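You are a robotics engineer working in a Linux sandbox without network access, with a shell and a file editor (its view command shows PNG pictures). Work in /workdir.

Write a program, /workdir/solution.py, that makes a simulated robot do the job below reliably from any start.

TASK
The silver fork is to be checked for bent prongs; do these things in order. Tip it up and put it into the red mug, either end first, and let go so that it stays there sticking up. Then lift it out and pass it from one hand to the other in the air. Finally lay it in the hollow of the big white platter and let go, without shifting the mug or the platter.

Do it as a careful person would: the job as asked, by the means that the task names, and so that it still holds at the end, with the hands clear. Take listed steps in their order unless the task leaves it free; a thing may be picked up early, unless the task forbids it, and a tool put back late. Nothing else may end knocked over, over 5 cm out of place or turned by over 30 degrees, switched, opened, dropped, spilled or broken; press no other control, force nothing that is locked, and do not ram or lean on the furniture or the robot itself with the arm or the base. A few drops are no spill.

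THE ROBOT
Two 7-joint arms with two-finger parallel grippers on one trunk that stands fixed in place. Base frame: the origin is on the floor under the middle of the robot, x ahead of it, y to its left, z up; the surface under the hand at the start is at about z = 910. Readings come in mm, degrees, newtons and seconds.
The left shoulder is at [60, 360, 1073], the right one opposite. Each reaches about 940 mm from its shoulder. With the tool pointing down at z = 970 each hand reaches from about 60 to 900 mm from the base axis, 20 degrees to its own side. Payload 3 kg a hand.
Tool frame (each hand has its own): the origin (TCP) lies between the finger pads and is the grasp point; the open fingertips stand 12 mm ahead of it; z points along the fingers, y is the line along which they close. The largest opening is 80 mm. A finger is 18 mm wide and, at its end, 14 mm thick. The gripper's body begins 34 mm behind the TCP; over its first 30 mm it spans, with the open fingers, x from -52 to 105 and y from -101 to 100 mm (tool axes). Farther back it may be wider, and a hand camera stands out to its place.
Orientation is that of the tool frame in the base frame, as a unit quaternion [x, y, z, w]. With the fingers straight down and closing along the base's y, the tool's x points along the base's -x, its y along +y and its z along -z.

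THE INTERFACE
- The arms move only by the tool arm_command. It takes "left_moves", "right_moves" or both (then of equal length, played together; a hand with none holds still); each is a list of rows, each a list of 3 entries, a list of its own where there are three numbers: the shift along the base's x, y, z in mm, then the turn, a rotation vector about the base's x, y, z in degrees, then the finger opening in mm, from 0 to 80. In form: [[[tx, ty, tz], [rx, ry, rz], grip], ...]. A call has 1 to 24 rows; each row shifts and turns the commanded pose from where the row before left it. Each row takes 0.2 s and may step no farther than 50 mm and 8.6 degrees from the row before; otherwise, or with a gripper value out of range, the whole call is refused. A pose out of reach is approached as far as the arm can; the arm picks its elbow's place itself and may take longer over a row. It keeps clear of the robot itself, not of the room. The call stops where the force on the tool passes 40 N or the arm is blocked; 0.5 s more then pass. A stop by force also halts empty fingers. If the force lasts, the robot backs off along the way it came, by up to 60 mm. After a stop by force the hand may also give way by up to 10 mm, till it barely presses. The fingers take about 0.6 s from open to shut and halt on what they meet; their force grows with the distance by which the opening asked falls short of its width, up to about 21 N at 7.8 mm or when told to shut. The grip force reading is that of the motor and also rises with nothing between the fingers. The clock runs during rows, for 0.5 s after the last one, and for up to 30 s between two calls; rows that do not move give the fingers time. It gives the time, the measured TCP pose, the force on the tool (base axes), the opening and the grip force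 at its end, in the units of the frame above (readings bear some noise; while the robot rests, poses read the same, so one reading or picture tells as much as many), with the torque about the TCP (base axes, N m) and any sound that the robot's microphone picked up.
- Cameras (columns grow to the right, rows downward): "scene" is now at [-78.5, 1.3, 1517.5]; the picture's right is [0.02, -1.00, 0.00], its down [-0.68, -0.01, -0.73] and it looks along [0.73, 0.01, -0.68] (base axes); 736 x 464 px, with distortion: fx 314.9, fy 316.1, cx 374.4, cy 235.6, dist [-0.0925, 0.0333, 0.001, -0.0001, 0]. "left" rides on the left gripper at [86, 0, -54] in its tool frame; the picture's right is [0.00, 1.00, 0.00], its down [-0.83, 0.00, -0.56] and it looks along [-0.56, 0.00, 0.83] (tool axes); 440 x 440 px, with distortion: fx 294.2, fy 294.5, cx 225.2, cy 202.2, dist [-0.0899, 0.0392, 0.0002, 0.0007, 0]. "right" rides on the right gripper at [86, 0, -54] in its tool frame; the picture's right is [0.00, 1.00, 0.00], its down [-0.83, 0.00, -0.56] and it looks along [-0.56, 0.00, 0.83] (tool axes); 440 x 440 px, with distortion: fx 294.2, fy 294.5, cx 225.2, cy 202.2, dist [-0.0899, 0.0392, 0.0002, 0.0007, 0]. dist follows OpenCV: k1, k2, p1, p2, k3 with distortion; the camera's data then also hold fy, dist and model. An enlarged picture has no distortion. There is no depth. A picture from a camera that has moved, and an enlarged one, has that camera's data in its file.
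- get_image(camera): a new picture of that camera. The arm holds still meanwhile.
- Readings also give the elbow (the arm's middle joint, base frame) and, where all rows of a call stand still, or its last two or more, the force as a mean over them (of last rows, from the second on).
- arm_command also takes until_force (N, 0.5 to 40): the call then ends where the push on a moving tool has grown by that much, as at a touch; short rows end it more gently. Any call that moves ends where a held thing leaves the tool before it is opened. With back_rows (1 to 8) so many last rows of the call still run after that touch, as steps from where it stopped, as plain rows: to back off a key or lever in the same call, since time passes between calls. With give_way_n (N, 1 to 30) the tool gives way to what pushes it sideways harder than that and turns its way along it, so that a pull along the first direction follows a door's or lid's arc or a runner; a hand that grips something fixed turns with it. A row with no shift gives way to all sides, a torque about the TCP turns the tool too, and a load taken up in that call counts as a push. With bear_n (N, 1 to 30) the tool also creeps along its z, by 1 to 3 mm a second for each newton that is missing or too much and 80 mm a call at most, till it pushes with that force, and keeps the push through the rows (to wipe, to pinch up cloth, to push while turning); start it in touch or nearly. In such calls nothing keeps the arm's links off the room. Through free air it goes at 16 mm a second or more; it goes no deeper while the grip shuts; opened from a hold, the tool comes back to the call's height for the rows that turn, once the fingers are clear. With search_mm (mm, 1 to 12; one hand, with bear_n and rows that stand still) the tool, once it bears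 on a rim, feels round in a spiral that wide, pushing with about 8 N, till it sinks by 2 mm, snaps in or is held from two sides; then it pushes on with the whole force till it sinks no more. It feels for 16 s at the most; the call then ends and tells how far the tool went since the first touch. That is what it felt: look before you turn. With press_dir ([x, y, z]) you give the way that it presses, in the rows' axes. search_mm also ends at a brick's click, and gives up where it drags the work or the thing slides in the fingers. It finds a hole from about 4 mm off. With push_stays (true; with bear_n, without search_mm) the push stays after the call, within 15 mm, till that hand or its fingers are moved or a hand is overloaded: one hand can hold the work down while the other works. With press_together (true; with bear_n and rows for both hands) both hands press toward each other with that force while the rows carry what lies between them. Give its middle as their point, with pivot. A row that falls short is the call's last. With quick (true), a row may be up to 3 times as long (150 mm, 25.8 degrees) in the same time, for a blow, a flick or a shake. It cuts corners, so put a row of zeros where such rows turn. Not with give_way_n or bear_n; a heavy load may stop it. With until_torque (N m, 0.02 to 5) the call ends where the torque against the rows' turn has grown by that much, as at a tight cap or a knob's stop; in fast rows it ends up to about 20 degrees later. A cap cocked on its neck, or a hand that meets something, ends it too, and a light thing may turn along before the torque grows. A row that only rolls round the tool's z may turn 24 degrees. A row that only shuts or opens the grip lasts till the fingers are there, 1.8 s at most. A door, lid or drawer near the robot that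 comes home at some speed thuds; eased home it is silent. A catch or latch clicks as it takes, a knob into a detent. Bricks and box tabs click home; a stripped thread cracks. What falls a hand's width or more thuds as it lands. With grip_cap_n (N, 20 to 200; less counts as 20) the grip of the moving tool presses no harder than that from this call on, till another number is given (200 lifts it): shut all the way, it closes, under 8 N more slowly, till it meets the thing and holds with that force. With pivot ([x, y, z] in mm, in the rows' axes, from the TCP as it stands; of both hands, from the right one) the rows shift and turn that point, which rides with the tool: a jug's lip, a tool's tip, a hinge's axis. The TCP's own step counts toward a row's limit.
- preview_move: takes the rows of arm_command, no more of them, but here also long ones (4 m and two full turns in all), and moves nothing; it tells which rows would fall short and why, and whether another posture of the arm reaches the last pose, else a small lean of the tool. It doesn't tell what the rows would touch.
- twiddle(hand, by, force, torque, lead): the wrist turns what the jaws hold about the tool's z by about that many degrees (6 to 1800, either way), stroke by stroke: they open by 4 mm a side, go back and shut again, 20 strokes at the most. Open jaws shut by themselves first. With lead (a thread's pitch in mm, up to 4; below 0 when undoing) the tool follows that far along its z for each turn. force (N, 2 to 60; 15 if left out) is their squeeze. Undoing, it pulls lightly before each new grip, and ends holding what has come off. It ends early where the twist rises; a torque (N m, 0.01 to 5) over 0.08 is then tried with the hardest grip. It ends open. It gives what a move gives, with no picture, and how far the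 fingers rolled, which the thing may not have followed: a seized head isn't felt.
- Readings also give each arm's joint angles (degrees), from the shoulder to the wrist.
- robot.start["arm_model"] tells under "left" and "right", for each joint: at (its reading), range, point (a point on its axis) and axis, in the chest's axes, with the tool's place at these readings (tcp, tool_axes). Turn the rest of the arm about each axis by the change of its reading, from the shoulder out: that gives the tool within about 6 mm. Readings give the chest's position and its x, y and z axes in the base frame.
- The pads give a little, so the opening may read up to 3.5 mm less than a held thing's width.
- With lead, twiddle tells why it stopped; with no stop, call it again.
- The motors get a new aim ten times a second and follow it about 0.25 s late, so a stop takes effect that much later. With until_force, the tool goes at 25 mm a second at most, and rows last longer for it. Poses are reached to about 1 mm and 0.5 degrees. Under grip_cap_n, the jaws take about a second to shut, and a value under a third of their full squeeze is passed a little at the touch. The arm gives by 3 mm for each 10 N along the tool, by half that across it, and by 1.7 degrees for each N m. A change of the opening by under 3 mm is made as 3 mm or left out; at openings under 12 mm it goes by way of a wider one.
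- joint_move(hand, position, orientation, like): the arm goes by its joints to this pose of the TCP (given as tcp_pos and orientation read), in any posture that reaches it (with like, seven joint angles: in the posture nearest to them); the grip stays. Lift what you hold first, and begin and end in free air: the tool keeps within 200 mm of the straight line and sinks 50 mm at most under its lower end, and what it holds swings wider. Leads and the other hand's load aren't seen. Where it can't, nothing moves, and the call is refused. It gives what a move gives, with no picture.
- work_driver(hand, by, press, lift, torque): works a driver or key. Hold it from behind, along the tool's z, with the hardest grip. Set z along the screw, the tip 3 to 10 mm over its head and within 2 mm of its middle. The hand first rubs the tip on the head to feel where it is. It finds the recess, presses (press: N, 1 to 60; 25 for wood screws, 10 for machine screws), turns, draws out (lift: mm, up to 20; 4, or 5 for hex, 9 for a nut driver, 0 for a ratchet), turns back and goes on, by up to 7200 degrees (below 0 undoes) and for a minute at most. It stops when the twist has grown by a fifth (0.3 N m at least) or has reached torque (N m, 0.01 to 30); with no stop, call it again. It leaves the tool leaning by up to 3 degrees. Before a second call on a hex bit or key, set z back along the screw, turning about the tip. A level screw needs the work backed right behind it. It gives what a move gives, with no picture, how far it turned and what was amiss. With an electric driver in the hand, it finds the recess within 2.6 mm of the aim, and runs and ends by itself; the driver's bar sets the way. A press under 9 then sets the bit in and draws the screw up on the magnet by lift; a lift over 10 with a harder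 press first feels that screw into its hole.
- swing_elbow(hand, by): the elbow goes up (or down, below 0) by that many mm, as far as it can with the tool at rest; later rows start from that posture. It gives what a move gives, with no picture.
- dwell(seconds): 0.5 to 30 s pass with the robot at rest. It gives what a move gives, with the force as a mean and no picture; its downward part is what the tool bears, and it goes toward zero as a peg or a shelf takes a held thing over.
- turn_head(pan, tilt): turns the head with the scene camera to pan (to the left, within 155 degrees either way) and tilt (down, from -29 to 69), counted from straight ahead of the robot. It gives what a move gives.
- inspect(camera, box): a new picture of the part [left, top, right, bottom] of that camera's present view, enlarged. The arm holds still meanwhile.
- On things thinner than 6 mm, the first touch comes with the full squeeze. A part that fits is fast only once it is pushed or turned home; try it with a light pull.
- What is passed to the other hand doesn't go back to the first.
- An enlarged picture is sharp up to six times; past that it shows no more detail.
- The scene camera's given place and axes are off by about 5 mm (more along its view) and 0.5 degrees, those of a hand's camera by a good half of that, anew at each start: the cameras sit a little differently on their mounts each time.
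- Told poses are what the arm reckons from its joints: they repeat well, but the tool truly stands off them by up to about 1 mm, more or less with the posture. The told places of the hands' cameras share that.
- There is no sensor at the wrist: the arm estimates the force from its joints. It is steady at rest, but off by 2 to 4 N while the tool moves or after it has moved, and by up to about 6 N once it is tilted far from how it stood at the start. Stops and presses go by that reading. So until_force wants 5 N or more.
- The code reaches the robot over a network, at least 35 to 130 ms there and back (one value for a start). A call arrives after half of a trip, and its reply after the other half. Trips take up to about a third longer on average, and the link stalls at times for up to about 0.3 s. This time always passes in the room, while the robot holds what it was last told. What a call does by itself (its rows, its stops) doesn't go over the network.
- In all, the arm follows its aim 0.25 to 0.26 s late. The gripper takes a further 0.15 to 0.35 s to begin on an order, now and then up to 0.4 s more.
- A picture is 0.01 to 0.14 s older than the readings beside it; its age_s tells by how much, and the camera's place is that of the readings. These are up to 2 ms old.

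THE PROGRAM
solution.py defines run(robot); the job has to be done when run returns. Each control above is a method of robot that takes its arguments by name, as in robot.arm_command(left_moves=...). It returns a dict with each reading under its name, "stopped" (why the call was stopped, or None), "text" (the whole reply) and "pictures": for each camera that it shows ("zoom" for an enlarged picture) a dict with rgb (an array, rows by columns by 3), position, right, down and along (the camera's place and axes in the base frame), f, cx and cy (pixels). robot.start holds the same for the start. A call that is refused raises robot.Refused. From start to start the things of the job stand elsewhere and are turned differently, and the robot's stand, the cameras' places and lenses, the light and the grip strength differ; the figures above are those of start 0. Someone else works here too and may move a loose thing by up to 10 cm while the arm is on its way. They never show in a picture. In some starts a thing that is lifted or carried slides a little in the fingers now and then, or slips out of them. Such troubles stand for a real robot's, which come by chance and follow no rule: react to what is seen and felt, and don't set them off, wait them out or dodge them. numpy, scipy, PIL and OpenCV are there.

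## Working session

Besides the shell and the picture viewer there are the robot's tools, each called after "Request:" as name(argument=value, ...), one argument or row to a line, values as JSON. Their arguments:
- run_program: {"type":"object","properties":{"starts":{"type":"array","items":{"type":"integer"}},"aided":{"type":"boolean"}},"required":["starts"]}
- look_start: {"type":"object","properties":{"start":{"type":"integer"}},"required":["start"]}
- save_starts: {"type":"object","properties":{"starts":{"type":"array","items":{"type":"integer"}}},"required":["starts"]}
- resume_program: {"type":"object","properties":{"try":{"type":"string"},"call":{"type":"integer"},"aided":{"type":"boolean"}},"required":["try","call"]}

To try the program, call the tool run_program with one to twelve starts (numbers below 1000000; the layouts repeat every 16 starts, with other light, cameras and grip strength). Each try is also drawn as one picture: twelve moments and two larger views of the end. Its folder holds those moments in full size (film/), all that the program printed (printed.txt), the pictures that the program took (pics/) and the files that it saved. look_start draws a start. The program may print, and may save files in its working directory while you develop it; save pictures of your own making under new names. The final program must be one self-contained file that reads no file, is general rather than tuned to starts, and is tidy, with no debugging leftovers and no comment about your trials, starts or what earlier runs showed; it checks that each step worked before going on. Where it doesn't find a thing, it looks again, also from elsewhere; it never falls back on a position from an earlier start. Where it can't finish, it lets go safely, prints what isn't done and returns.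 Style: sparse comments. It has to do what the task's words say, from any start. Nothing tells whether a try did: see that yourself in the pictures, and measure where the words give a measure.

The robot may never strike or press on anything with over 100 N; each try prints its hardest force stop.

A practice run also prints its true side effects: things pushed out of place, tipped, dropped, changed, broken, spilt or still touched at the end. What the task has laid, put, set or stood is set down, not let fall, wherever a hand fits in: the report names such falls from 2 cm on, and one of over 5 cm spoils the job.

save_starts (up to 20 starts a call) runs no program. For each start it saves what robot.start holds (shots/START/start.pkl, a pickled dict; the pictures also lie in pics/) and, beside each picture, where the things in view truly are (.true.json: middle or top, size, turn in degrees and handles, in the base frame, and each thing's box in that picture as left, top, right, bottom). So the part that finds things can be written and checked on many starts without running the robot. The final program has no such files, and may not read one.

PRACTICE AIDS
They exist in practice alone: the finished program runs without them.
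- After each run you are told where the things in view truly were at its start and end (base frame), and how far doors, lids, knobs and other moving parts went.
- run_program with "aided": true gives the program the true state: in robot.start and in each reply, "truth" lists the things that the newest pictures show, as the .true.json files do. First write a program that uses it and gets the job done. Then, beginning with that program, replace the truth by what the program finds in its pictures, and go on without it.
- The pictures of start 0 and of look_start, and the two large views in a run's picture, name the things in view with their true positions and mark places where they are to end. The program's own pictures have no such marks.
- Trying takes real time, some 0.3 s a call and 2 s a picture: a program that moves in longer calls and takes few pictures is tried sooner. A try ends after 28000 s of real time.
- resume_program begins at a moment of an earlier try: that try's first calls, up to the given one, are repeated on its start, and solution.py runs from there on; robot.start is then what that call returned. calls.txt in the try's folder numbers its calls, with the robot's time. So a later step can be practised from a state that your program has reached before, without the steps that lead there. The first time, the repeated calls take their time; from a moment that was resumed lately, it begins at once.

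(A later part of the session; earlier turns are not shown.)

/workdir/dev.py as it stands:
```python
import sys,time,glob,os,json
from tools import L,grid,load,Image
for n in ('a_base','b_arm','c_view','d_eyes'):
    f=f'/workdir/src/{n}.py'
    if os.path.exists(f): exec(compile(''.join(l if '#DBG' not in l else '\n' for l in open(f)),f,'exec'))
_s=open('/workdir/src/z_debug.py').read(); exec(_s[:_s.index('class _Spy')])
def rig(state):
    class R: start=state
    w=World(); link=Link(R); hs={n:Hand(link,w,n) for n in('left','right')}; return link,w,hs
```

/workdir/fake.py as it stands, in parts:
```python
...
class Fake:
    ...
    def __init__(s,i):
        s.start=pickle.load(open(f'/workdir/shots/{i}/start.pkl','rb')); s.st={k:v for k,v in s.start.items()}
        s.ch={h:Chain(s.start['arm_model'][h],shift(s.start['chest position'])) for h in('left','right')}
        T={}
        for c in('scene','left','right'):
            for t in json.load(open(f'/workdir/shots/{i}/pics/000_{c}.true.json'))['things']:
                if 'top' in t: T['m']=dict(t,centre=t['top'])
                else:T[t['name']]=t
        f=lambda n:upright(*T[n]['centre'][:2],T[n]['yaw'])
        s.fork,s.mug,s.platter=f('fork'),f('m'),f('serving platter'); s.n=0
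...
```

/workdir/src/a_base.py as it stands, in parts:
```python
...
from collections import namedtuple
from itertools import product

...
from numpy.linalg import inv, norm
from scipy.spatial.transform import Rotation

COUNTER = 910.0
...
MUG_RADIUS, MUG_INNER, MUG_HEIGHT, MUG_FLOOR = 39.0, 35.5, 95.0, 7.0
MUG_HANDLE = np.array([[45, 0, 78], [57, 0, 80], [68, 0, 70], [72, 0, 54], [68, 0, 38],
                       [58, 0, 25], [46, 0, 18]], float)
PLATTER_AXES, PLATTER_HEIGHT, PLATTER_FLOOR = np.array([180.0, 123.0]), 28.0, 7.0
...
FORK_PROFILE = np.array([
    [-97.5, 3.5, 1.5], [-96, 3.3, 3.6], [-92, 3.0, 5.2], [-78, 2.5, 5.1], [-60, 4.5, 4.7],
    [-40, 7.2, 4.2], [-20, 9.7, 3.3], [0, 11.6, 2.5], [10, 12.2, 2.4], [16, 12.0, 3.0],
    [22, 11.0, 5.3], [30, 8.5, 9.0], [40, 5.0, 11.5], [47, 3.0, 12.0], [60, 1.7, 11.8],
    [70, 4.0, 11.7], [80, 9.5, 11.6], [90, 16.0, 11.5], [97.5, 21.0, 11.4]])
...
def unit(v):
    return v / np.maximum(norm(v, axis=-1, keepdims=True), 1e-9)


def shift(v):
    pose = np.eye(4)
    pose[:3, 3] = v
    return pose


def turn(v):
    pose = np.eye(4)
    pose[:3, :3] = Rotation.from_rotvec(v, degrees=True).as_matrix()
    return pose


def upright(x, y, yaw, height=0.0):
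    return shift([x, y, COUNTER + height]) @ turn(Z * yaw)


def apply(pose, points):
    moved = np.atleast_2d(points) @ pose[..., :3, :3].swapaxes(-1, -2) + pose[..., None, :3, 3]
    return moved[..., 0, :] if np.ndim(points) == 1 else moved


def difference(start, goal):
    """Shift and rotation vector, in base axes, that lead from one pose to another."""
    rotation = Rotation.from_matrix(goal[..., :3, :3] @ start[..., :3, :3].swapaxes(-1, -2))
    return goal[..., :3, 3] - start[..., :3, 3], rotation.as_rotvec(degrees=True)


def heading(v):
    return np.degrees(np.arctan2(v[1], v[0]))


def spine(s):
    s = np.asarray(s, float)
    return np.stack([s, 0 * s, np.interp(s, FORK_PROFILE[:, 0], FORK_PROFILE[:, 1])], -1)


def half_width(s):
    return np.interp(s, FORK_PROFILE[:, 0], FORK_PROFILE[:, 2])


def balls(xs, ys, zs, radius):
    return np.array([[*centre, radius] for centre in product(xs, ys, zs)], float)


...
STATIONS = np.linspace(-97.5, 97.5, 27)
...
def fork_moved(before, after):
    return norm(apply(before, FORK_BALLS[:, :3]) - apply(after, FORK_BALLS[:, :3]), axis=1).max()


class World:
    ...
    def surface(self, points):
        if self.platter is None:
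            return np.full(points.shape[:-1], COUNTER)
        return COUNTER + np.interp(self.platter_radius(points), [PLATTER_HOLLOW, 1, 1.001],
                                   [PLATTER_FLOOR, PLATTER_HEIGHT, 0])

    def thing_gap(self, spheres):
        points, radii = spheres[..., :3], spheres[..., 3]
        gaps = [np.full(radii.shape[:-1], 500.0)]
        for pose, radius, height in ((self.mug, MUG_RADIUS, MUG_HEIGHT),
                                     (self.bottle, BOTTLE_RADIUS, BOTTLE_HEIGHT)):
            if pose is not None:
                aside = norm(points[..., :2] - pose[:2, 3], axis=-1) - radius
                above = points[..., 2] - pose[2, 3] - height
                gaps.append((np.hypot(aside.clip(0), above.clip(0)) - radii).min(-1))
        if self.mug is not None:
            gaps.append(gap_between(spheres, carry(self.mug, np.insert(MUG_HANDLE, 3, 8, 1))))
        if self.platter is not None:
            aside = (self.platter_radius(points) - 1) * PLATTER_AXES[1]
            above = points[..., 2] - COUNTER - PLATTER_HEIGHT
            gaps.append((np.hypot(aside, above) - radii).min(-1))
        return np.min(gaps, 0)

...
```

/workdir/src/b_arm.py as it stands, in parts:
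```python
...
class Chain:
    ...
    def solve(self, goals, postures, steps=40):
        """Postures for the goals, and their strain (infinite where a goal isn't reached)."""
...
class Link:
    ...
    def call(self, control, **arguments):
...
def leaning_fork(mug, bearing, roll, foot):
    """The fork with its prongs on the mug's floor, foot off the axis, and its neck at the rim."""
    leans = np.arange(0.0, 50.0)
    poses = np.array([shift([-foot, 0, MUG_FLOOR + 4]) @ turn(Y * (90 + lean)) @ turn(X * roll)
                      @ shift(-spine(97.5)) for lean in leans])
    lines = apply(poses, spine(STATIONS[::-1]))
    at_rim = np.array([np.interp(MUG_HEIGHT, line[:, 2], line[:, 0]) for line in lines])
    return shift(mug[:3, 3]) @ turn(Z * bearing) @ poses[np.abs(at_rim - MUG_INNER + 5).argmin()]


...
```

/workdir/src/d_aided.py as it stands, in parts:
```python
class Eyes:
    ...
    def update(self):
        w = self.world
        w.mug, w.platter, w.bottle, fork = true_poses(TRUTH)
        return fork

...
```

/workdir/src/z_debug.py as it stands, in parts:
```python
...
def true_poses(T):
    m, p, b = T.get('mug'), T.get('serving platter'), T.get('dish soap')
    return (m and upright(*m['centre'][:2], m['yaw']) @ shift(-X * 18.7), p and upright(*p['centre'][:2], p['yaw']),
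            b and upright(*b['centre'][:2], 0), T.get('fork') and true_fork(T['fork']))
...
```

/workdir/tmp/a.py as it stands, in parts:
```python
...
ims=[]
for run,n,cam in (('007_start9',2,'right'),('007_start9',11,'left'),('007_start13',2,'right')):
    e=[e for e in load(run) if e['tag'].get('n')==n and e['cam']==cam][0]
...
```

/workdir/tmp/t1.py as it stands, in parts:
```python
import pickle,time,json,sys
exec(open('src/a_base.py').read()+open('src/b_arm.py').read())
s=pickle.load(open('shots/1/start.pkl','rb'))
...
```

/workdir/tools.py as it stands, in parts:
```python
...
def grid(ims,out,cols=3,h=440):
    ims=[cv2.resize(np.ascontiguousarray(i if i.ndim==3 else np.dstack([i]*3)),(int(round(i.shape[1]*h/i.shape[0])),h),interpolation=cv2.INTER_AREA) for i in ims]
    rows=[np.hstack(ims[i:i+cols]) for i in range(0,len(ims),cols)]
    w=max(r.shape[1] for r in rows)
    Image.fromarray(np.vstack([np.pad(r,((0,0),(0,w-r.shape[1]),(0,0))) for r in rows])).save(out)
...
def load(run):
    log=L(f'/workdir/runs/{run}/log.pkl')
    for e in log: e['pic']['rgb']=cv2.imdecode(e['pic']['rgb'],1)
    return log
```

View /workdir/tmp/v.png

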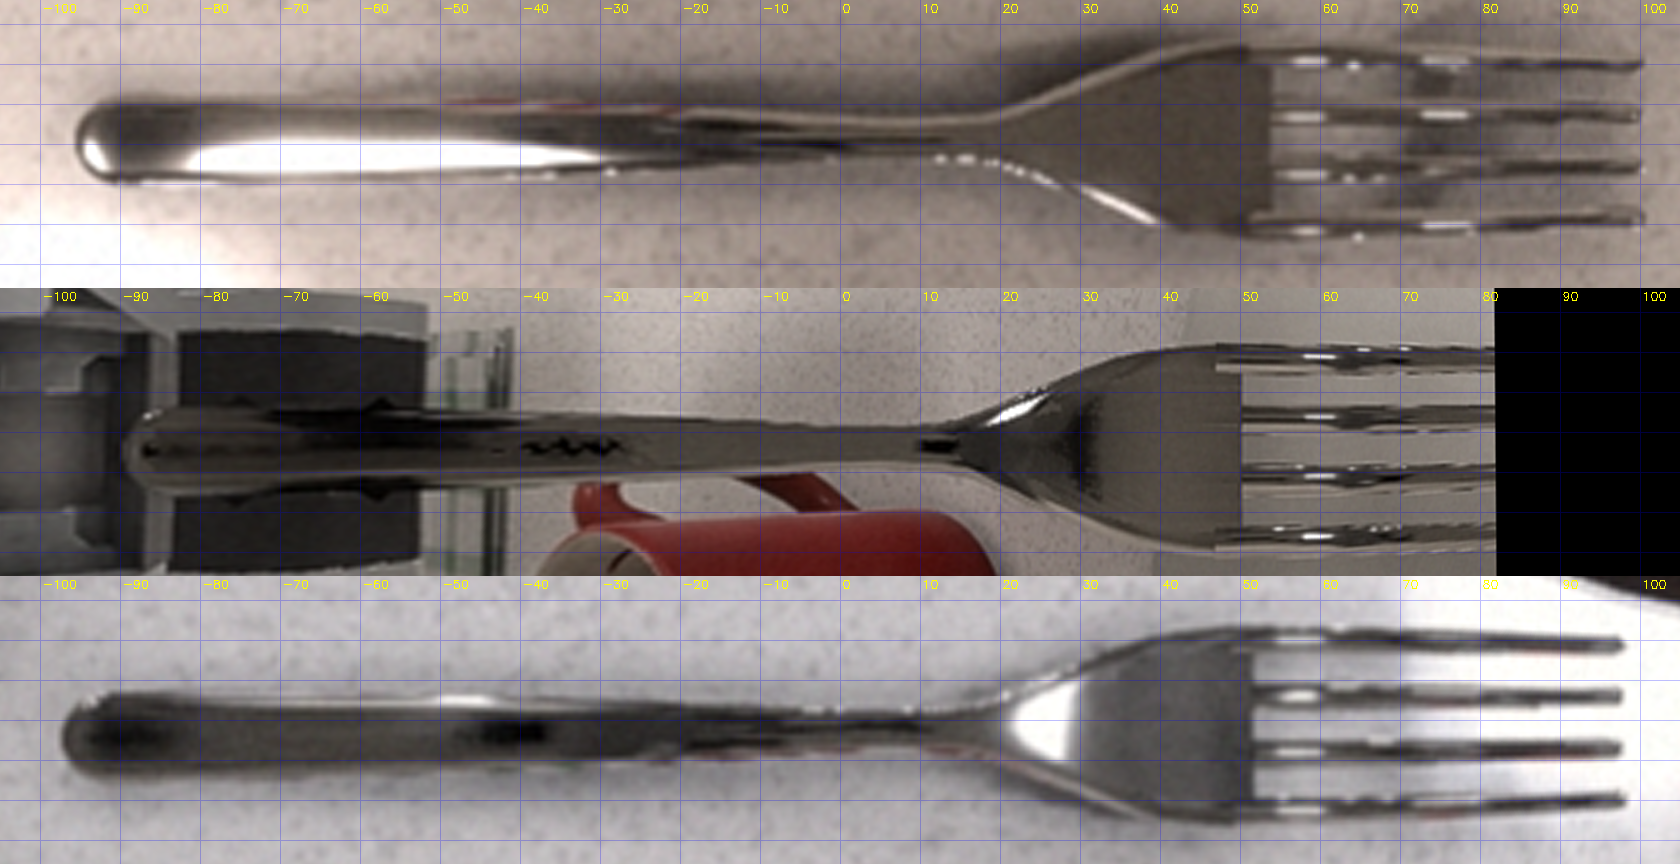

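View /workdir/tmp/v2.png

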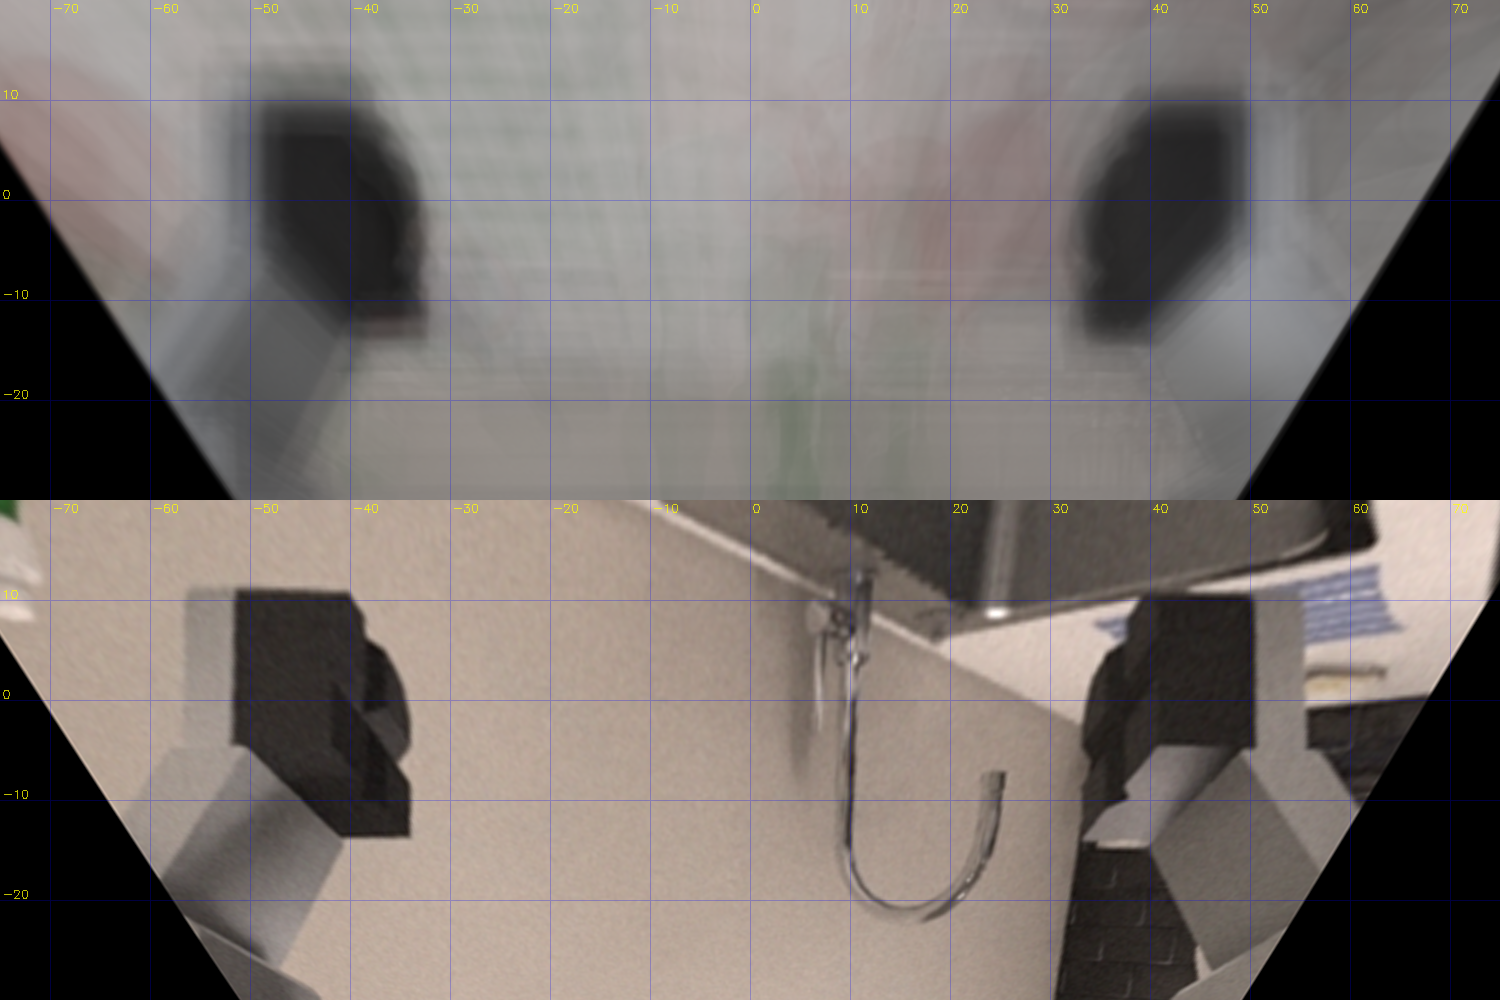

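```bash
cd /workdir && ./py - <<'E'
import re
s=open('src/a_base.py').read()
s=s.replace('''def shift(v):
    pose = np.eye(4)
    pose[:3, 3] = v
    return pose


def turn(v):
    pose = np.eye(4)
    pose[:3, :3] = Rotation.from_rotvec(v, degrees=True).as_matrix()
    return pose


def upright(x, y, yaw, height=0.0):
    return shift([x, y, COUNTER + height]) @ turn(Z * yaw)
''','''def vectors(*components):
    return np.stack(np.broadcast_arrays(*components), -1).astype(float)


def lattice(*ranges):
    return vectors(*np.meshgrid(*ranges, indexing="ij")).reshape(-1, len(ranges))


def circle(radii, height, angles):
    angles = np.radians(angles)
    return vectors(*(np.multiply(radii, vectors(np.cos(angles), np.sin(angles))).T), height)


def shift(v):
    pose = np.tile(np.eye(4), np.shape(v)[:-1] + (1, 1))
    pose[..., :3, 3] = v
    return pose


def turn(v):
    pose = np.tile(np.eye(4), np.shape(v)[:-1] + (1, 1))
    pose[..., :3, :3] = Rotation.from_rotvec(v, degrees=True).as_matrix()
    return pose


def twist(v):
    return shift(v[..., :3]) @ turn(v[..., 3:])


def upright(x, y, yaw):
    return shift(vectors(x, y, COUNTER)) @ turn(vectors(0, 0, yaw))
''')
s=s.replace('''    s = np.asarray(s, float)
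    return np.stack([s, 0 * s, np.interp(s, FORK_PROFILE[:, 0], FORK_PROFILE[:, 1])], -1)''','''    return vectors(s, 0, np.interp(s, FORK_PROFILE[:, 0], FORK_PROFILE[:, 1]))''')
s=s.replace('''    return np.array([[*centre, radius] for centre in product(xs, ys, zs)], float)''','''    return lattice(xs, ys, zs, [radius])''')
open('src/a_base.py','w').write(s)
E
cat > src/c_view.py <<'E'
# ---------------------------------------------------------------- pictures

def wire(points, radius=0.0, breadth=0.0):
    """Outline samples along a curve: point, tangent, signed radius and signed breadth along y."""
    points = np.asarray(points, float)
    curve = np.hstack([points, unit(np.gradient(points, axis=0))])
    sides = (-1, 1) if np.any(radius) else (1,)
    return np.vstack([vectors(*curve.T, side * radius, side * breadth) for side in sides])


def fork_wires():
    body, tines = np.linspace(-90, 46, 35), np.linspace(55, 94, 6)
    lanes = np.array([-10.1, -3.4, 3.4, 10.1])
    return np.vstack([
        wire(spine(body), 1.3, half_width(body) - 1.3),
        wire(circle(5.2, 3.3, np.linspace(125, 235, 8)) - X * 92.3),
        wire(spine(51) + np.outer([-7.5, -6, -0.7, 0.7, 6, 7.5], Y)),
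        wire(spine(97.5) + np.outer(lanes, Y)),
        *(wire(spine(tines) + Y * lane, 1.2) for lane in lanes)])


def mug_wires():
    around = np.arange(0, 360, 10)
    return np.vstack([
        wire(np.outer(np.linspace(10, 88, 14), Z), MUG_RADIUS), wire(MUG_HANDLE, 5.0),
        wire(circle(MUG_RADIUS - 1.5, MUG_HEIGHT, around)), wire(circle(MUG_RADIUS - 1, 2, around))])


def finger_wires():
    lines = np.array([[[9, 41, 10.3], [9, 49, 10.3]], [[9, 50, 8], [9, 50, -3]],
                      [[9, 33.2, -3], [9, 33.2, -12]], [[9, 35, -14], [9, 39, -14]]])
    return np.vstack([wire(np.linspace(*line * [1, side, 1], 10))
                      for line in lines for side in (-1, 1)])


FORK_WIRES, MUG_WIRES, FINGER_WIRES = fork_wires(), mug_wires(), finger_wires()
PLATTER_WIRES = wire(circle(PLATTER_AXES, PLATTER_HEIGHT - 1, np.arange(0, 360, 4)))


def outline(wires, poses, eye):
    """Points, tangents and normals of a thing's outline as seen from eye, in the base frame."""
    rotation = poses[..., :3, :3]
    local_eye = (eye - poses[..., None, :3, 3]) @ rotation
    normals = unit(np.cross(wires[:, 3:6], wires[:, :3] - local_eye))
    points = wires[:, :3] + normals * (wires[:, 6:7] + wires[:, 7:8] * np.abs(normals[..., 1:2]))
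    back = rotation.swapaxes(-1, -2)
    return apply(poses, points), wires[:, 3:6] @ back, normals @ back


def blurred(image, sigma):
    if np.iscomplexobj(image):
        return blurred(image.real.copy(), sigma) + 1j * blurred(image.imag.copy(), sigma)
    return cv2.GaussianBlur(image, (0, 0), sigma)


class View:
    """A camera's place and lens, its picture, and what stands in its way."""

    def __init__(self, picture, camera):
        self.rgb, self.camera = picture["rgb"].astype(np.float32), camera
        self.told = shift(picture["position"])
        self.told[:3, :3] = np.column_stack([picture[axis] for axis in ("right", "down", "along")])
        self.pose = self.told
        self.focal = np.array([picture["f"], picture.get("fy", picture["f"])])
        self.centre = np.array([picture["cx"], picture["cy"]])
        self.distortion = picture.get("dist")
        self.size = np.array(self.rgb.shape[1::-1])
        self.blockers, self.mug = np.zeros((0, 4)), None

    @property
    def eye(self):
        return self.pose[:3, 3]

    @cached_property
    def edges(self):
        """Per pixel, the doubled direction of an edge as a complex number of size up to 1."""
        image = blurred(np.log(self.rgb + 25), 0.8)
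        slope = (cv2.Scharr(image, -1, 1, 0) + 1j * cv2.Scharr(image, -1, 0, 1)) / 32
        doubled = -(slope ** 2).mean(-1)
        strength = np.sqrt(np.abs(doubled))
        crest = (strength - 0.8 * blurred(strength, 2.5)).clip(0)
        weight = crest ** 2 / (crest ** 2 + (0.006 + np.median(strength)) ** 2)
        return doubled / (np.abs(doubled) + 1e-12) * weight

    def soft_edges(self, blur, near):
        """The edges spread over blur mm at the distance of the point near."""
        sigma = max(blur * self.focal[0] / norm(near - self.eye), 1.0)
        field = blurred(self.edges, sigma) * sigma * 1.2
        return field / np.maximum(np.abs(field), 1)

    def tinted(self, channel, share):
        others = np.delete(self.rgb, channel, -1).max(-1)
        excess = (self.rgb[..., channel] - others) / (self.rgb[..., channel] + 25)
        return blurred((excess > share).astype(np.float32), 1.0)

    def project(self, points):
        local = (points - self.eye) @ self.pose[:3, :3]
        flat = local[..., :2] / np.maximum(local[..., 2:], 1e-3)
        if self.distortion is not None:
            k1, k2, p1, p2, k3 = self.distortion
            x, y = np.moveaxis(flat.clip(-3, 3), -1, 0)
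            r = x * x + y * y
            scale = 1 + r * (k1 + r * (k2 + r * k3))
            flat = np.stack([x * scale + 2 * p1 * x * y + p2 * (r + 2 * x * x),
                             y * scale + 2 * p2 * x * y + p1 * (r + 2 * y * y)], -1)
        return flat * self.focal + self.centre

    def frames(self, pixels):
        return ((pixels > 1) & (pixels < self.size - 2)).all(-1)

    def sample(self, image, pixels):
        columns, rows = np.moveaxis(pixels.clip(0, self.size - 1).round().astype(int), -1, 0)
        return (image[rows, columns].T * self.frames(pixels).T).T

    def support(self, edges, points, tangents):
        """How well the edges at the points run along the tangents, from -1 to 1."""
        pixels = self.project(points)
        direction = unit(self.project(points + tangents) - pixels) @ [1, -1j]
        return (self.sample(edges, pixels) * direction ** 2).real

    def sees(self, points):
        rays, centres = points - self.eye, self.blockers[:, :3] - self.eye
        along = unit(rays) @ centres.T
        hidden = (((centres ** 2).sum(1) - along ** 2 < self.blockers[:, 3] ** 2)
                  & (along > self.blockers[:, 3]) & (along < norm(rays, axis=-1, keepdims=True)))
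        return self.frames(self.project(points)) & ~hidden.any(-1) & ~self.behind_mug(points)

    def behind_mug(self, points):
        if self.mug is None:
            return np.zeros(points.shape[:-1], bool)
        start, ray = points - self.mug[:3, 3], self.eye - points
        to_rim = ((MUG_HEIGHT - start[..., 2:]) / np.maximum(ray[..., 2:], 1e-6)).clip(0, 1)
        start, ray = start[..., :2], ray[..., :2]
        nearest = (-(start * ray).sum(-1, keepdims=True) / (ray ** 2).sum(-1, keepdims=True))
        least, first, last = (norm(start + ray * t, axis=-1) for t in (nearest.clip(0, to_rim), 0, to_rim))
        return (to_rim[..., 0] > 0) & (least < MUG_RADIUS - 2) & (np.maximum(first, last) > MUG_INNER)


E
cat > src/d_eyes.py <<'E'
Fit = namedtuple("Fit", "pose score errors certainty")


class Cameras:
    """Takes pictures and fits outlines to them, learning how each camera sits on its mount."""

    NAMES = ("scene", "left", "right")
    PLAY = np.array([[4, 4, 7, 0.4, 0.4, 0.4]] + [[2, 2, 2, 0.25, 0.25, 0.25]] * 2)

    def __init__(self, link, world, hands):
        self.link, self.world, self.hands = link, world, {hand.name: hand for hand in hands}
        self.errors = np.zeros((3, 6))
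        self.certainty = np.diag(self.PLAY.ravel() ** -2.0)
        self.lenses = {name: View(link.readings["pictures"][name], index)
                       for index, name in enumerate(self.NAMES)}
        self.mounts = {name: inv(hand.pose) @ self.lenses[name].told
                       for name, hand in self.hands.items()}

    def placed(self, view):
        view.pose = view.told @ twist(self.errors[view.camera])
        view.blockers = np.vstack([hand.body() for hand in self.hands.values()])
        view.mug = self.world.mug
        return view

    def picture(self, name):
        picture = self.link.call("get_image", camera=name)["pictures"][name]
        self.lenses[name] = View(picture, self.NAMES.index(name))
        return self.placed(View(picture, self.NAMES.index(name)))

    def close_ups(self, points, margin, names=NAMES):
        views = []
        for name in names:
            lens = self.lenses[name]
            if name in self.hands:
                lens.told = self.hands[name].pose @ self.mounts[name]
            seen = self.placed(lens).sees(points)
            if seen.mean() > 0.15:
                around = points[seen][:, None] + np.vstack([np.eye(3), -np.eye(3)]) * margin
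                pixels = lens.project(around.reshape(-1, 3)).clip(0, lens.size)
                box = [int(edge) for edge in (*pixels.min(0), *pixels.max(0))]
                picture = self.link.call("inspect", camera=name, box=box)["pictures"]["zoom"]
                views.append(self.placed(View(picture, lens.camera)))
        return views

    def refine(self, wires, start, guess, spread, views, reach):
        """Draws the outline onto the edges, moving the thing and the cameras together."""
        pose, errors = start, self.errors.copy()
        for width in np.geomspace(reach, 0.9, 9):
            offset = np.concatenate(difference(np.eye(4), inv(guess) @ pose))
            matrix = block_diag(np.diag(spread ** -2.0), self.certainty)
            pull = -matrix @ np.concatenate([offset, (errors - self.errors).ravel()])
            found = []
            for view in views:
                view.pose = view.told @ twist(errors[view.camera])
                points, tangents, normals = outline(wires, pose, view.eye)
                seen = view.sees(points)
                points, tangents, normals = points[seen], tangents[seen], normals[seen]
                steps = np.linspace(-2, 2, 33)
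                stride = steps * max(width, norm(pose[:3, 3] - view.eye) / view.focal[0])
                trials = points[:, None] + stride[:, None] * normals[:, None]
                votes = view.support(view.edges, trials, tangents[:, None]).clip(0) ** 3
                votes *= np.exp(-steps ** 2 / 2)
                slopes = np.zeros((len(points), 4, 6))
                for index, frame, sign in ((0, pose, 1), (view.camera + 1, view.pose, -1)):
                    lever = np.radians(np.cross(points - frame[:3, 3], normals))
                    slopes[:, index] = sign * np.hstack([normals @ frame[:3, :3], lever @ frame[:3, :3]])
                slopes = slopes.reshape(-1, 24)
                weighted = slopes.T * votes.max(1) / 3
                matrix += weighted @ slopes
                pull += weighted @ (votes @ stride / (votes.sum(1) + 1e-6))
                found.extend(votes.max(1))
            change = np.linalg.solve(matrix, pull)
            pose, errors = pose @ twist(change[:6]), errors + change[6:].reshape(3, 6)
        score = np.sum(found) / (len(found) + 20) - norm(offset / spread) ** 2 / 1000
        return Fit(pose, score, errors, inv(inv(matrix)[6:, 6:]))

    def fit(self, wires, guess, spread, views, pivot=np.zeros(3), blur=2.5):
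        """The best pose within spread (shifts, then turns about pivot, in the thing's axes)."""
        spread = np.array(spread, float)
        wires, guess = wires - np.pad(pivot, (0, 5)), guess @ shift(pivot)
        draws = np.random.default_rng(0).normal(size=(1500, 6))
        poses = guess @ twist(draws * spread)
        scores = -(draws ** 2).sum(1) / 200
        for view in views:
            view.pose = view.told @ twist(self.errors[view.camera])
            seen = wires[view.sees(apply(guess, wires[:, :3]))][::3]
            edges = view.soft_edges(blur, guess[:3, 3])
            scores += view.support(edges, *outline(seen, poses, view.eye)[:2]).sum(1) * 3 / len(wires)
        starts = [guess, *best_apart(poses, scores, wires, 5, 2 * blur)]
        fit = max((self.refine(wires, start, guess, spread, views, blur) for start in starts),
                  key=lambda fit: fit.score)
        return fit._replace(pose=fit.pose @ shift(-pivot))

    def learn(self, fit, trust=0.2):
        before, after = (1 - trust) * self.certainty, trust * fit.certainty
        self.certainty = before + after
        pull = before @ self.errors.ravel() + after @ fit.errors.ravel()
        self.errors = np.linalg.solve(self.certainty, pull).reshape(3, 6)


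def best_apart(poses, scores, wires, count, distance):
    """The best poses that differ from each other by some distance."""
    order, chosen = np.argsort(-scores)[:2000], []
    marks = apply(poses[order], wires[::7, :3])
    while len(order) and len(chosen) < count:
        chosen.append(poses[order[0]])
        apart = norm(marks - marks[0], axis=-1).max(1) > distance
        order, marks = order[apart], marks[apart]
    return chosen


E
sed -i 's/^from itertools import product/from functools import cached_property\nfrom itertools import product/; s/^from scipy.spatial.transform/from scipy.linalg import block_diag\nfrom scipy.spatial.transform/' src/a_base.py
cat >> dev.py <<'E'
RUNS=['006_start0','006_start1','007_start2','007_start3','007_start4','007_start5','007_start6','007_start7','006_start8','007_start9','006_start10','007_start11','006_start12','007_start13','007_start14','007_start15']
class Replay:
    def __init__(s,run):
        s.log=load(run); st=dict(s.log[0]['state'],pictures={e['cam']:e['pic'] for e in s.log[:3]})
        s.link,s.w,s.hs=rig(st); s.cams=Cameras(s.link,s.w,list(s.hs.values()))
        s.groups={}
        for e in s.log[3:]: s.groups.setdefault(e['tag'].get('n'),[]).append(e)
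    def view(s,e):
        s.link.readings.update(e['state']); return s.cams.placed(View(e['pic'],Cameras.NAMES.index(e['cam'])))
def draw(v,items,text='',h=None):
    im=v.rgb.astype(np.uint8).copy(); k=1 if h is None else h/im.shape[0]
    im=cv2.resize(im,None,fx=k,fy=k,interpolation=cv2.INTER_AREA if k<1 else cv2.INTER_CUBIC)
    for wires,pose,col in items:
        p,t,n=outline(wires,pose,v.eye); seen=v.sees(p)
        for q in (v.project(p[seen])+.5)*k-.5: cv2.circle(im,tuple(int(round(x*8)) for x in q),8,col,-1,cv2.LINE_AA,3)
    cv2.putText(im,text,(2,12),0,.45,(0,0,255)); return im
E
cat > tmp/cal.py <<'E'
from dev import *
ims=[];E=[]
for run in RUNS:
    R=Replay(run); out=[]
    for e in R.groups[1]:
        if e['cam']!='scene':
            v=R.view(e); v.blockers=v.blockers[:0]; h=R.hs[e['cam']]
            f=R.cams.fit(FINGER_WIRES,h.pose,[2,2,2.5,.01,.01,.01],[v],blur=1.0)
            f2=R.cams.refine(FINGER_WIRES,f.pose,h.pose,np.full(6,.1),[v],1.0)
            out+=[e['cam'],round(f.score,2),round(f2.score,2),f2.errors[v.camera].round(2)];E.append(f2.errors[v.camera])
            ims.append(draw(v,[(FINGER_WIRES,f2.pose,(0,255,0))])[260:390])
    print(run,*out)
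print(np.mean(E,0).round(2),np.std(E,0).round(2))
grid(ims,'tmp/v.png',4,130)
E
./py tmp/cal.py
```

```text
006_start0 left 0.72 0.72 [-0.5   0.33 -3.26 -0.05  0.01  0.09]
006_start1 left 0.71 0.71 [ 0.33 -1.09 -1.57  0.02  0.03  0.05]
007_start2 right 0.74 0.74 [ 2.2  -1.36  2.4   0.05  0.07  0.03] left 0.73 0.73 [ 0.36  2.24 -0.98 -0.09  0.02  0.01]
007_start3 right 0.64 0.64 [ 1.11  1.63  0.49 -0.05  0.   -0.09] left 0.73 0.72 [ 0.13  1.65 -2.65 -0.08 -0.01 -0.04]
007_start4 right 0.73 0.73 [ 0.3  -2.23 -0.75  0.05 -0.01  0.01] left 0.73 0.72 [-0.07 -0.36 -3.78 -0.03 -0.03 -0.08]
007_start5 right 0.72 0.72 [ 2.   -0.59  1.    0.02  0.08 -0.02] left 0.72 0.72 [ 1.87 -0.64 -0.52  0.01  0.05 -0.07]
007_start6 right 0.72 0.72 [-0.63  0.07 -1.33 -0.03 -0.01  0.09] left 0.72 0.72 [ 0.15  2.13  0.24 -0.07  0.01 -0.01]
007_start7 right 0.67 0.67 [-0.49 -0.58 -0.03  0.   -0.03  0.04] left 0.72 0.72 [-0.96 -0.13 -4.07 -0.04 -0.05 -0.02]
006_start8 left 0.72 0.72 [ 1.21 -0.83 -2.07  0.01  0.04 -0.02]
007_start9 right 0.72 0.72 [ 0.45  0.7   1.42 -0.02 -0.03 -0.09] left 0.72 0.72 [-1.67 -2.9   1.38  0.1  -0.06  0.01]
006_start10 left 0.71 0.7 [ 0.69  1.57 -6.1  -0.11  0.01 -0.04]
007_start11 right 0.7 0.7 [-0.83  0.78  0.95 -0.02 -0.05 -0.01] left 0.72 0.71 [ 0.36 -2.3  -4.21  0.04 -0.   -0.05]
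006_start12 left 0.73 0.73 [-0.1  -2.74 -0.13  0.09  0.    0.02]
007_start13 right 0.72 0.72 [-1.89 -0.41  0.82  0.02 -0.05  0.08] left 0.71 0.71 [-0.21 -0.17 -1.47 -0.    0.02  0.06]
007_start14 right 0.65 0.65 [ 0.75  0.38 -1.87 -0.04 -0.04 -0.13] left 0.71 0.71 [ 0.17  2.58 -3.14 -0.11 -0.01 -0.02]
007_start15 right 0.72 0.72 [-0.95 -2.2  -2.42  0.03 -0.03  0.09] left 0.72 0.73 [-0.49 -1.35  1.31  0.04 -0.04 -0.05]
[ 0.12 -0.22 -1.12 -0.01 -0.   -0.01] [0.99 1.52 2.07 0.05 0.04 0.06]
```

View /workdir/tmp/v.png

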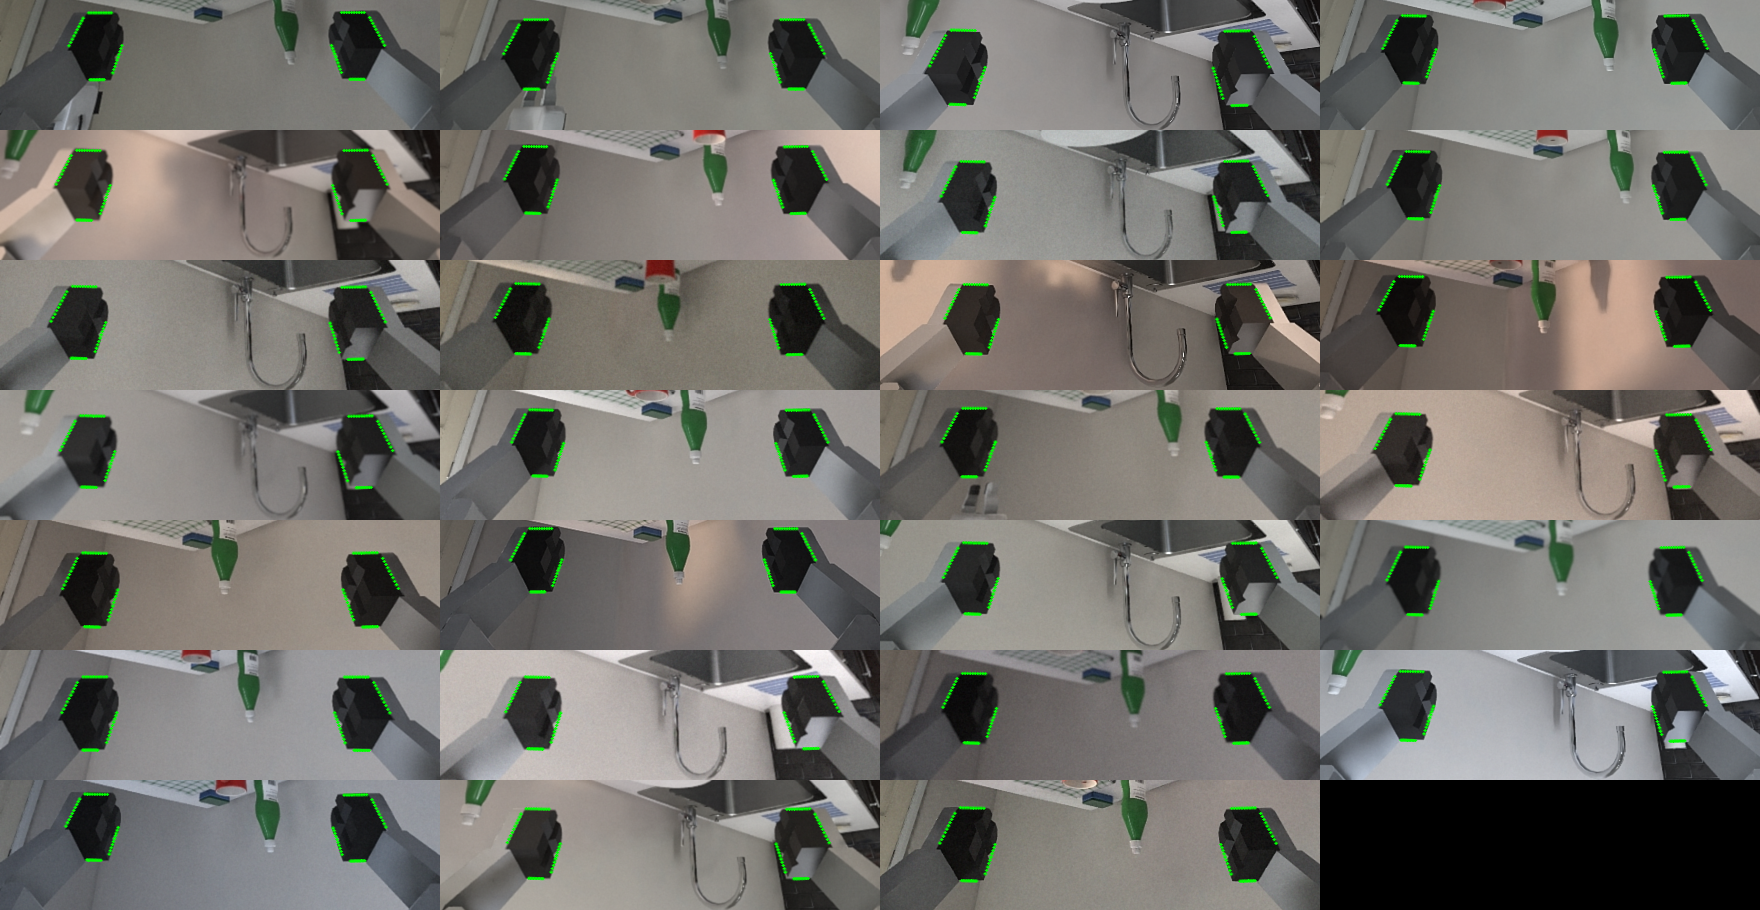

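```bash
cd /workdir && ./py - <<'E'
s=open('src/a_base.py').read()
s=s.replace('''    def thing_gap(self, spheres):''','''    def settled(self, forks):
        """Level forks, pitched and raised so that they rest on what lies under them."""
        stations, pitches = STATIONS[::2], np.arange(-25.0, 26.0)
        points = apply(forks, spine(stations))
        lacks = self.surface(points) + 2 - points[..., 2]
        rises = np.array([(lacks - stations * np.sin(pitch)).max(-1) for pitch in np.radians(pitches)])
        pitch = np.cross(forks[:, :3, 0], Z) * pitches[rises.argmin(0), None]
        places = forks[:, :3, 3]
        return shift(places + np.outer(rises.min(0), Z)) @ turn(pitch) @ shift(-places) @ forks

    def thing_gap(self, spheres):''')
open('src/a_base.py','w').write(s)
s=open('src/b_arm.py').read()
s=s.replace("return shift(mug[:3, 3]) @ turn(Z * bearing) @ poses[np.abs(at_rim - MUG_INNER + 5).argmin()]","resting = poses[np.abs(at_rim - MUG_INNER + 5).argmin()]\n    return upright(*mug[:2, 3], bearing) @ resting")
open('src/b_arm.py','w').write(s)
s=open('src/c_view.py').read()
s=s.replace('''    def sees(self, points):''','''    def score(self, edges, wires, poses):
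        tangents = wires[:, 3:6] @ poses[:, :3, :3].swapaxes(1, 2)
        return self.support(edges, apply(poses, wires[:, :3]), tangents).mean(1)

    def lines(self, edges, points, count):
        """Some of the points that lie on an edge, and the edge's heading there."""
        field = self.sample(edges, self.project(points))
        chosen = np.flatnonzero(np.abs(field) > 0.5)
        chosen = np.random.default_rng(0).permutation(chosen[self.sees(points[chosen])])[:count]
        points, along = points[chosen], np.sqrt(field[chosen])
        stretch = np.stack([self.project(points + axis) - self.project(points) for axis in (X, Y)], -1)
        flat = np.linalg.solve(stretch, vectors(along.real, along.imag)[..., None])
        return points, heading(flat[..., 0].T)

    def sees(self, points):''')
s=s.replace('''PLATTER_WIRES =''','''HANDLE_SKETCH = wire(spine(np.linspace(-90, 10, 9)))
FORK_SKETCH = np.vstack([HANDLE_SKETCH] + [
    wire(spine(STATIONS[17::2]) + np.outer(half_width(STATIONS[17::2]) - 1, Y * side))
    for side in (-1, 1)] + [wire(spine([62, 76, 90]))])
PLATTER_WIRES =''')
open('src/c_view.py','w').write(s)
E
cat >> src/d_eyes.py <<'E'
# ---------------------------------------------------------------- finding things

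COUNTER_GRID = lattice(np.arange(380, 1200, 4), np.arange(-680, 600, 4), [COUNTER])
COUNTER_MIDDLE = COUNTER_GRID.mean(0)

# Probes for a thing's colour: toward the camera, sideways, up, and the weight of finding it there.
MUG_PROBES = np.vstack([lattice([39], [0], [7, 48, 88], [1]), lattice([22], [-32, 32], [7, 48, 88], [1]),
                        lattice([0], [-50, 50], [8, 70], [-1]), [[50, 0, 0, -2], [20, 0, 95, -2]]])
BOTTLE_PROBES = np.vstack([lattice([15], [-12, 12], [8, 40, 100, 130], [1]), [[0, 0, 175, 2]],
                           lattice([0], [-55, 55], [30, 130], [-1]), [[60, 0, 0, -3], [0, 0, 240, -3]]])


def tinted_place(views, channel, share, probes):
    """Where an upright thing of that colour stands on the counter, or None."""
    places = COUNTER_GRID[::3]
    scores = np.zeros(len(places))
    for view in views:
        points = apply(upright(*places.T[:2], heading((view.eye - places).T)), probes[:, :3])
        scores += view.sample(view.tinted(channel, share), view.project(points)) @ probes[:, 3]
    return places[scores.argmax()] if scores.max() > 5 else None


def guess_mug(views):
    place = tinted_place(views, 0, 0.42, MUG_PROBES)
    if place is None:
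        return []
    poses = upright(*place[:2], np.arange(0, 360, 5))
    handles = apply(poses, MUG_HANDLE[1:-1])
    red = sum(view.sample(cv2.dilate(view.tinted(0, 0.42), None), view.project(handles)) for view in views)
    return [poses[red.sum(1).argmax()]]


def search(views, sketch, points, count, poses_through, blur):
    """Poses that put the sketch on some edge of a picture, and their scores in all pictures."""
    fields = [view.soft_edges(blur, COUNTER_MIDDLE) for view in views]
    poses = []
    for view, edges in zip(views, fields):
        seeds, headings = view.lines(edges, points, count)
        for first in range(0, len(seeds), 400):
            some = poses_through(seeds[first:first + 400], headings[first:first + 400])
            poses.extend(some[np.argsort(-view.score(edges, sketch, some))[:300]])
    poses = np.reshape(poses, (-1, 4, 4))
    scores = [view.score(edges, sketch, poses).clip(0) for view, edges in zip(views, fields)]
    return poses, np.mean(scores, 0) + np.max(scores, 0) / 2


def guess_platters(views):
    rim = PLATTER_WIRES[:len(PLATTER_WIRES) // 2:2]
    from_rim = inv(shift(rim[:, :3] * (X + Y)) @ turn(vectors(0, 0, heading(rim[:, 3:6].T))))

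    def poses_through(seeds, headings):
        return np.vstack([upright(*seeds.T[:2], headings + half) @ offset
                          for half in (0, 180) for offset in from_rim])

    sketch = PLATTER_WIRES[::3]
    poses, scores = search(views, sketch, COUNTER_GRID + Z * rim[0, 2], 300, poses_through, 5)
    return best_apart(poses, scores, np.zeros((1, 3)), 3, 40)


def guess_forks(views, world):
    def poses_through(seeds, headings):
        return world.settled(np.vstack([
            upright(*seeds.T[:2], headings + half + skew) @ shift(X * 45) @ turn(X * roll)
            for half, skew, roll in product((0, 180), (-10, -5, 0, 5, 10), (0, 180))]))

    points = vectors(*COUNTER_GRID.T[:2], world.surface(COUNTER_GRID) + 5)
    poses, scores = search(views, FORK_SKETCH, points, 3000, poses_through, 2.5)
    return best_apart(poses, scores, FORK_SKETCH, 6, 15), np.sort(scores)[-1]


E
cat > tmp/sv.py <<'E'
from dev import *
ims=[]
def err(a,b,half=False):
    d=inv(b)@a; r=difference(np.eye(4),d)[1]
    if half: r[2]=(r[2]+90)%180-90
    return np.r_[d[:3,3],r].round().astype(int)
def survey(R,verbose=True,fork=True):
    t=time.time()
    for e in R.log[:3]:
        if e['cam']!='scene':
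            v=R.view(e); v.blockers=v.blockers[:0]; h=R.hs[e['cam']]
            f=R.cams.fit(FINGER_WIRES,h.pose,[2,2,2.5,.01,.01,.01],[v],blur=1.0)
            f2=R.cams.refine(FINGER_WIRES,f.pose,h.pose,np.full(6,.1),[v],1.0); R.cams.learn(f2,.5)
    G=[e for e in R.groups[1] if e['zoom'] or e['cam']!='scene']
    views=[R.view(e) for e in G]; m,p,b,f=true_poses(G[-1]['truth'])
    g=guess_mug(views)[0]; R.w.mug=g
    fm=R.cams.fit(MUG_WIRES,g,[6,6,.3,.1,.1,15],[R.cams.placed(v) for v in views],blur=3.5); R.w.mug=fm.pose; R.cams.learn(fm)
    views=[R.cams.placed(v) for v in views]
    bo=tinted_place(views,1,0.2,BOTTLE_PROBES)
    t1=time.time(); gp=guess_platters(views); fps=[R.cams.fit(PLATTER_WIRES,g,[7,7,.3,.1,.1,4],views,blur=4) for g in gp]
    fp=max(fps,key=lambda f:f.score); R.w.platter=fp.pose; R.cams.learn(fp); views=[R.cams.placed(v) for v in views]
    if not fork: return
    t2=time.time(); gf,sc=guess_forks(views,R.w); t3=time.time()
    ffs=[R.cams.fit(FORK_WIRES,g,[5,3,1,2,1,3],views) for g in gf]
    print('mug',err(fm.pose,m)[[0,1,5]],round(fm.score,2),'bot',None if bo is None or b is None else (bo-b[:3,3])[:2].round(),'pl',err(fp.pose,p,1)[[0,1,5]],np.round([x.score for x in fps],2),
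      'fork',[(int(fork_moved(x.pose,f)),int(x.score*100)) for x in ffs],np.round([t1-t,t2-t1,t3-t2,time.time()-t3],1))
    views=[R.cams.placed(v) for v in views]
    return [draw(v,[(MUG_WIRES,fm.pose,(0,255,0)),(PLATTER_WIRES,fp.pose,(0,0,255))]+[(FORK_WIRES[::2],x.pose,(255,0,255)) for x in ffs]) for v in views]
if __name__=='__main__':
    for run in RUNS:
        print(run,end=' '); o=survey(Replay(run))
        if run in ('007_start3','007_start7'): ims+=o
    grid(ims,'tmp/v.png',4,380)
E
./py tmp/sv.py
```

```text
006_start0 mug [  3   0 169] 0.61 bot None pl [0 1 0] [0.37 0.43 0.34] fork [(492, 43), (570, 52), (296, 45), (584, 46), (327, 45), (568, 51)] [0.9 1.  0.9 1. ]
006_start1 mug [  1   0 -10] 0.6 bot None pl [ 2 -4 -1] [0.5  0.39 0.3 ] fork [(730, 55), (718, 58), (643, 48), (160, 45), (626, 48), (310, 47)] [0.7 0.6 0.9 1.2]
007_start2 mug [ 1 -2 88] 0.62 bot None pl [-1 -1  0] [0.65 0.27 0.39] fork [(2, 61), (2, 61), (204, 41), (197, 42), (122, 40), (202, 41)] [1.6 2.1 4.2 5.1]
007_start3 mug [-4  1 65] 0.61 bot None pl [ 1  3 -1] [0.49 0.31 0.19] fork [(4, 60), (5, 60), (3, 59), (485, 31), (492, 31), (556, 32)] [1.7 2.1 5.5 5.2]
007_start4 mug [   3    4 -144] 0.61 bot None pl [-2 -2  0] [0.66 0.54 0.4 ] fork [(1, 55), (672, 36), (662, 34), (651, 35), (668, 29), (658, 31)] [2.  2.3 3.8 4.1]
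007_start5 mug [   6    2 -177] 0.59 bot None pl [-1  1 -1] [0.5  0.21 0.21] fork [(1, 53), (470, 36), (495, 35), (525, 35), (332, 37), (543, 35)] [1.8 2.4 4.4 3.5]
007_start6 mug [   2   -5 -131] 0.54 bot None pl [ 3 -3  0] [0.76 0.59 0.42] fork [(2, 60), (342, 30), (326, 34), (313, 33), (299, 33), (477, 30)] [1.8 3.3 6.  5.1]
007_start7 mug [  1   4 -99] 0.62 bot None pl [ 0 -3  0] [0.56 0.29 0.23] fork [(2, 57), (253, 39), (1, 57), (262, 39), (232, 38), (210, 39)] [1.9 2.5 4.6 3.8]
006_start8 mug [-1 -3  1] 0.52 bot None pl [ 122 -614   -6] [0.36 0.38 0.32] fork [(402, 56), (535, 54), (578, 42), (402, 41), (633, 45), (639, 43)] [0.7 0.5 0.8 0.9]
007_start9 mug [0 0 2] 0.68 bot None pl [1 0 0] [0.59 0.25 0.47] fork [(3, 64), (271, 42), (210, 34), (296, 43), (363, 39), (137, 35)] [2.  3.8 7.2 4.7]
006_start10 mug [ 0 -4 67] 0.54 bot None pl [ 1 -3 -1] [0.49 0.39 0.38] fork [(671, 57), (667, 56), (671, 56), (665, 58), (738, 53), (676, 57)] [1.4 1.1 0.9 1. ]
007_start11 mug [  0   1 113] 0.57 bot None pl [ 0  3 -1] [0.61 0.35 0.3 ] fork [(2, 57), (2, 57), (346, 38), (350, 38), (365, 37), (288, 39)] [1.8 2.3 4.  3.8]
006_start12 Traceback (most recent call last):
    m, n = a.shape[-2:]
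    ^^^^
ValueError: not enough values to unpack (expected 2, got 0)

During handling of the above exception, another exception occurred:

Traceback (most recent call last):
  File "/workdir/tmp/sv.py", line 31, in <module>
    print(run,end=' '); o=survey(Replay(run))
                          ~~~~~~^^^^^^^^^^^^^
  File "/workdir/tmp/sv.py", line 25, in survey
    print('mug',err(fm.pose,m)[[0,1,5]],round(fm.score,2),'bot',None if bo is None or b is None else (bo-b[:3,3])[:2].round(),'pl',err(fp.pose,p,1)[[0,1,5]],np.round([x.score for x in fps],2),
                ~~~^^^^^^^^^^^
  File "/workdir/tmp/sv.py", line 4, in err
    d=inv(b)@a; r=difference(np.eye(4),d)[1]
      ~~~^^^
numpy.linalg.LinAlgError: 0-dimensional array given. Array must be at least two-dimensional
```

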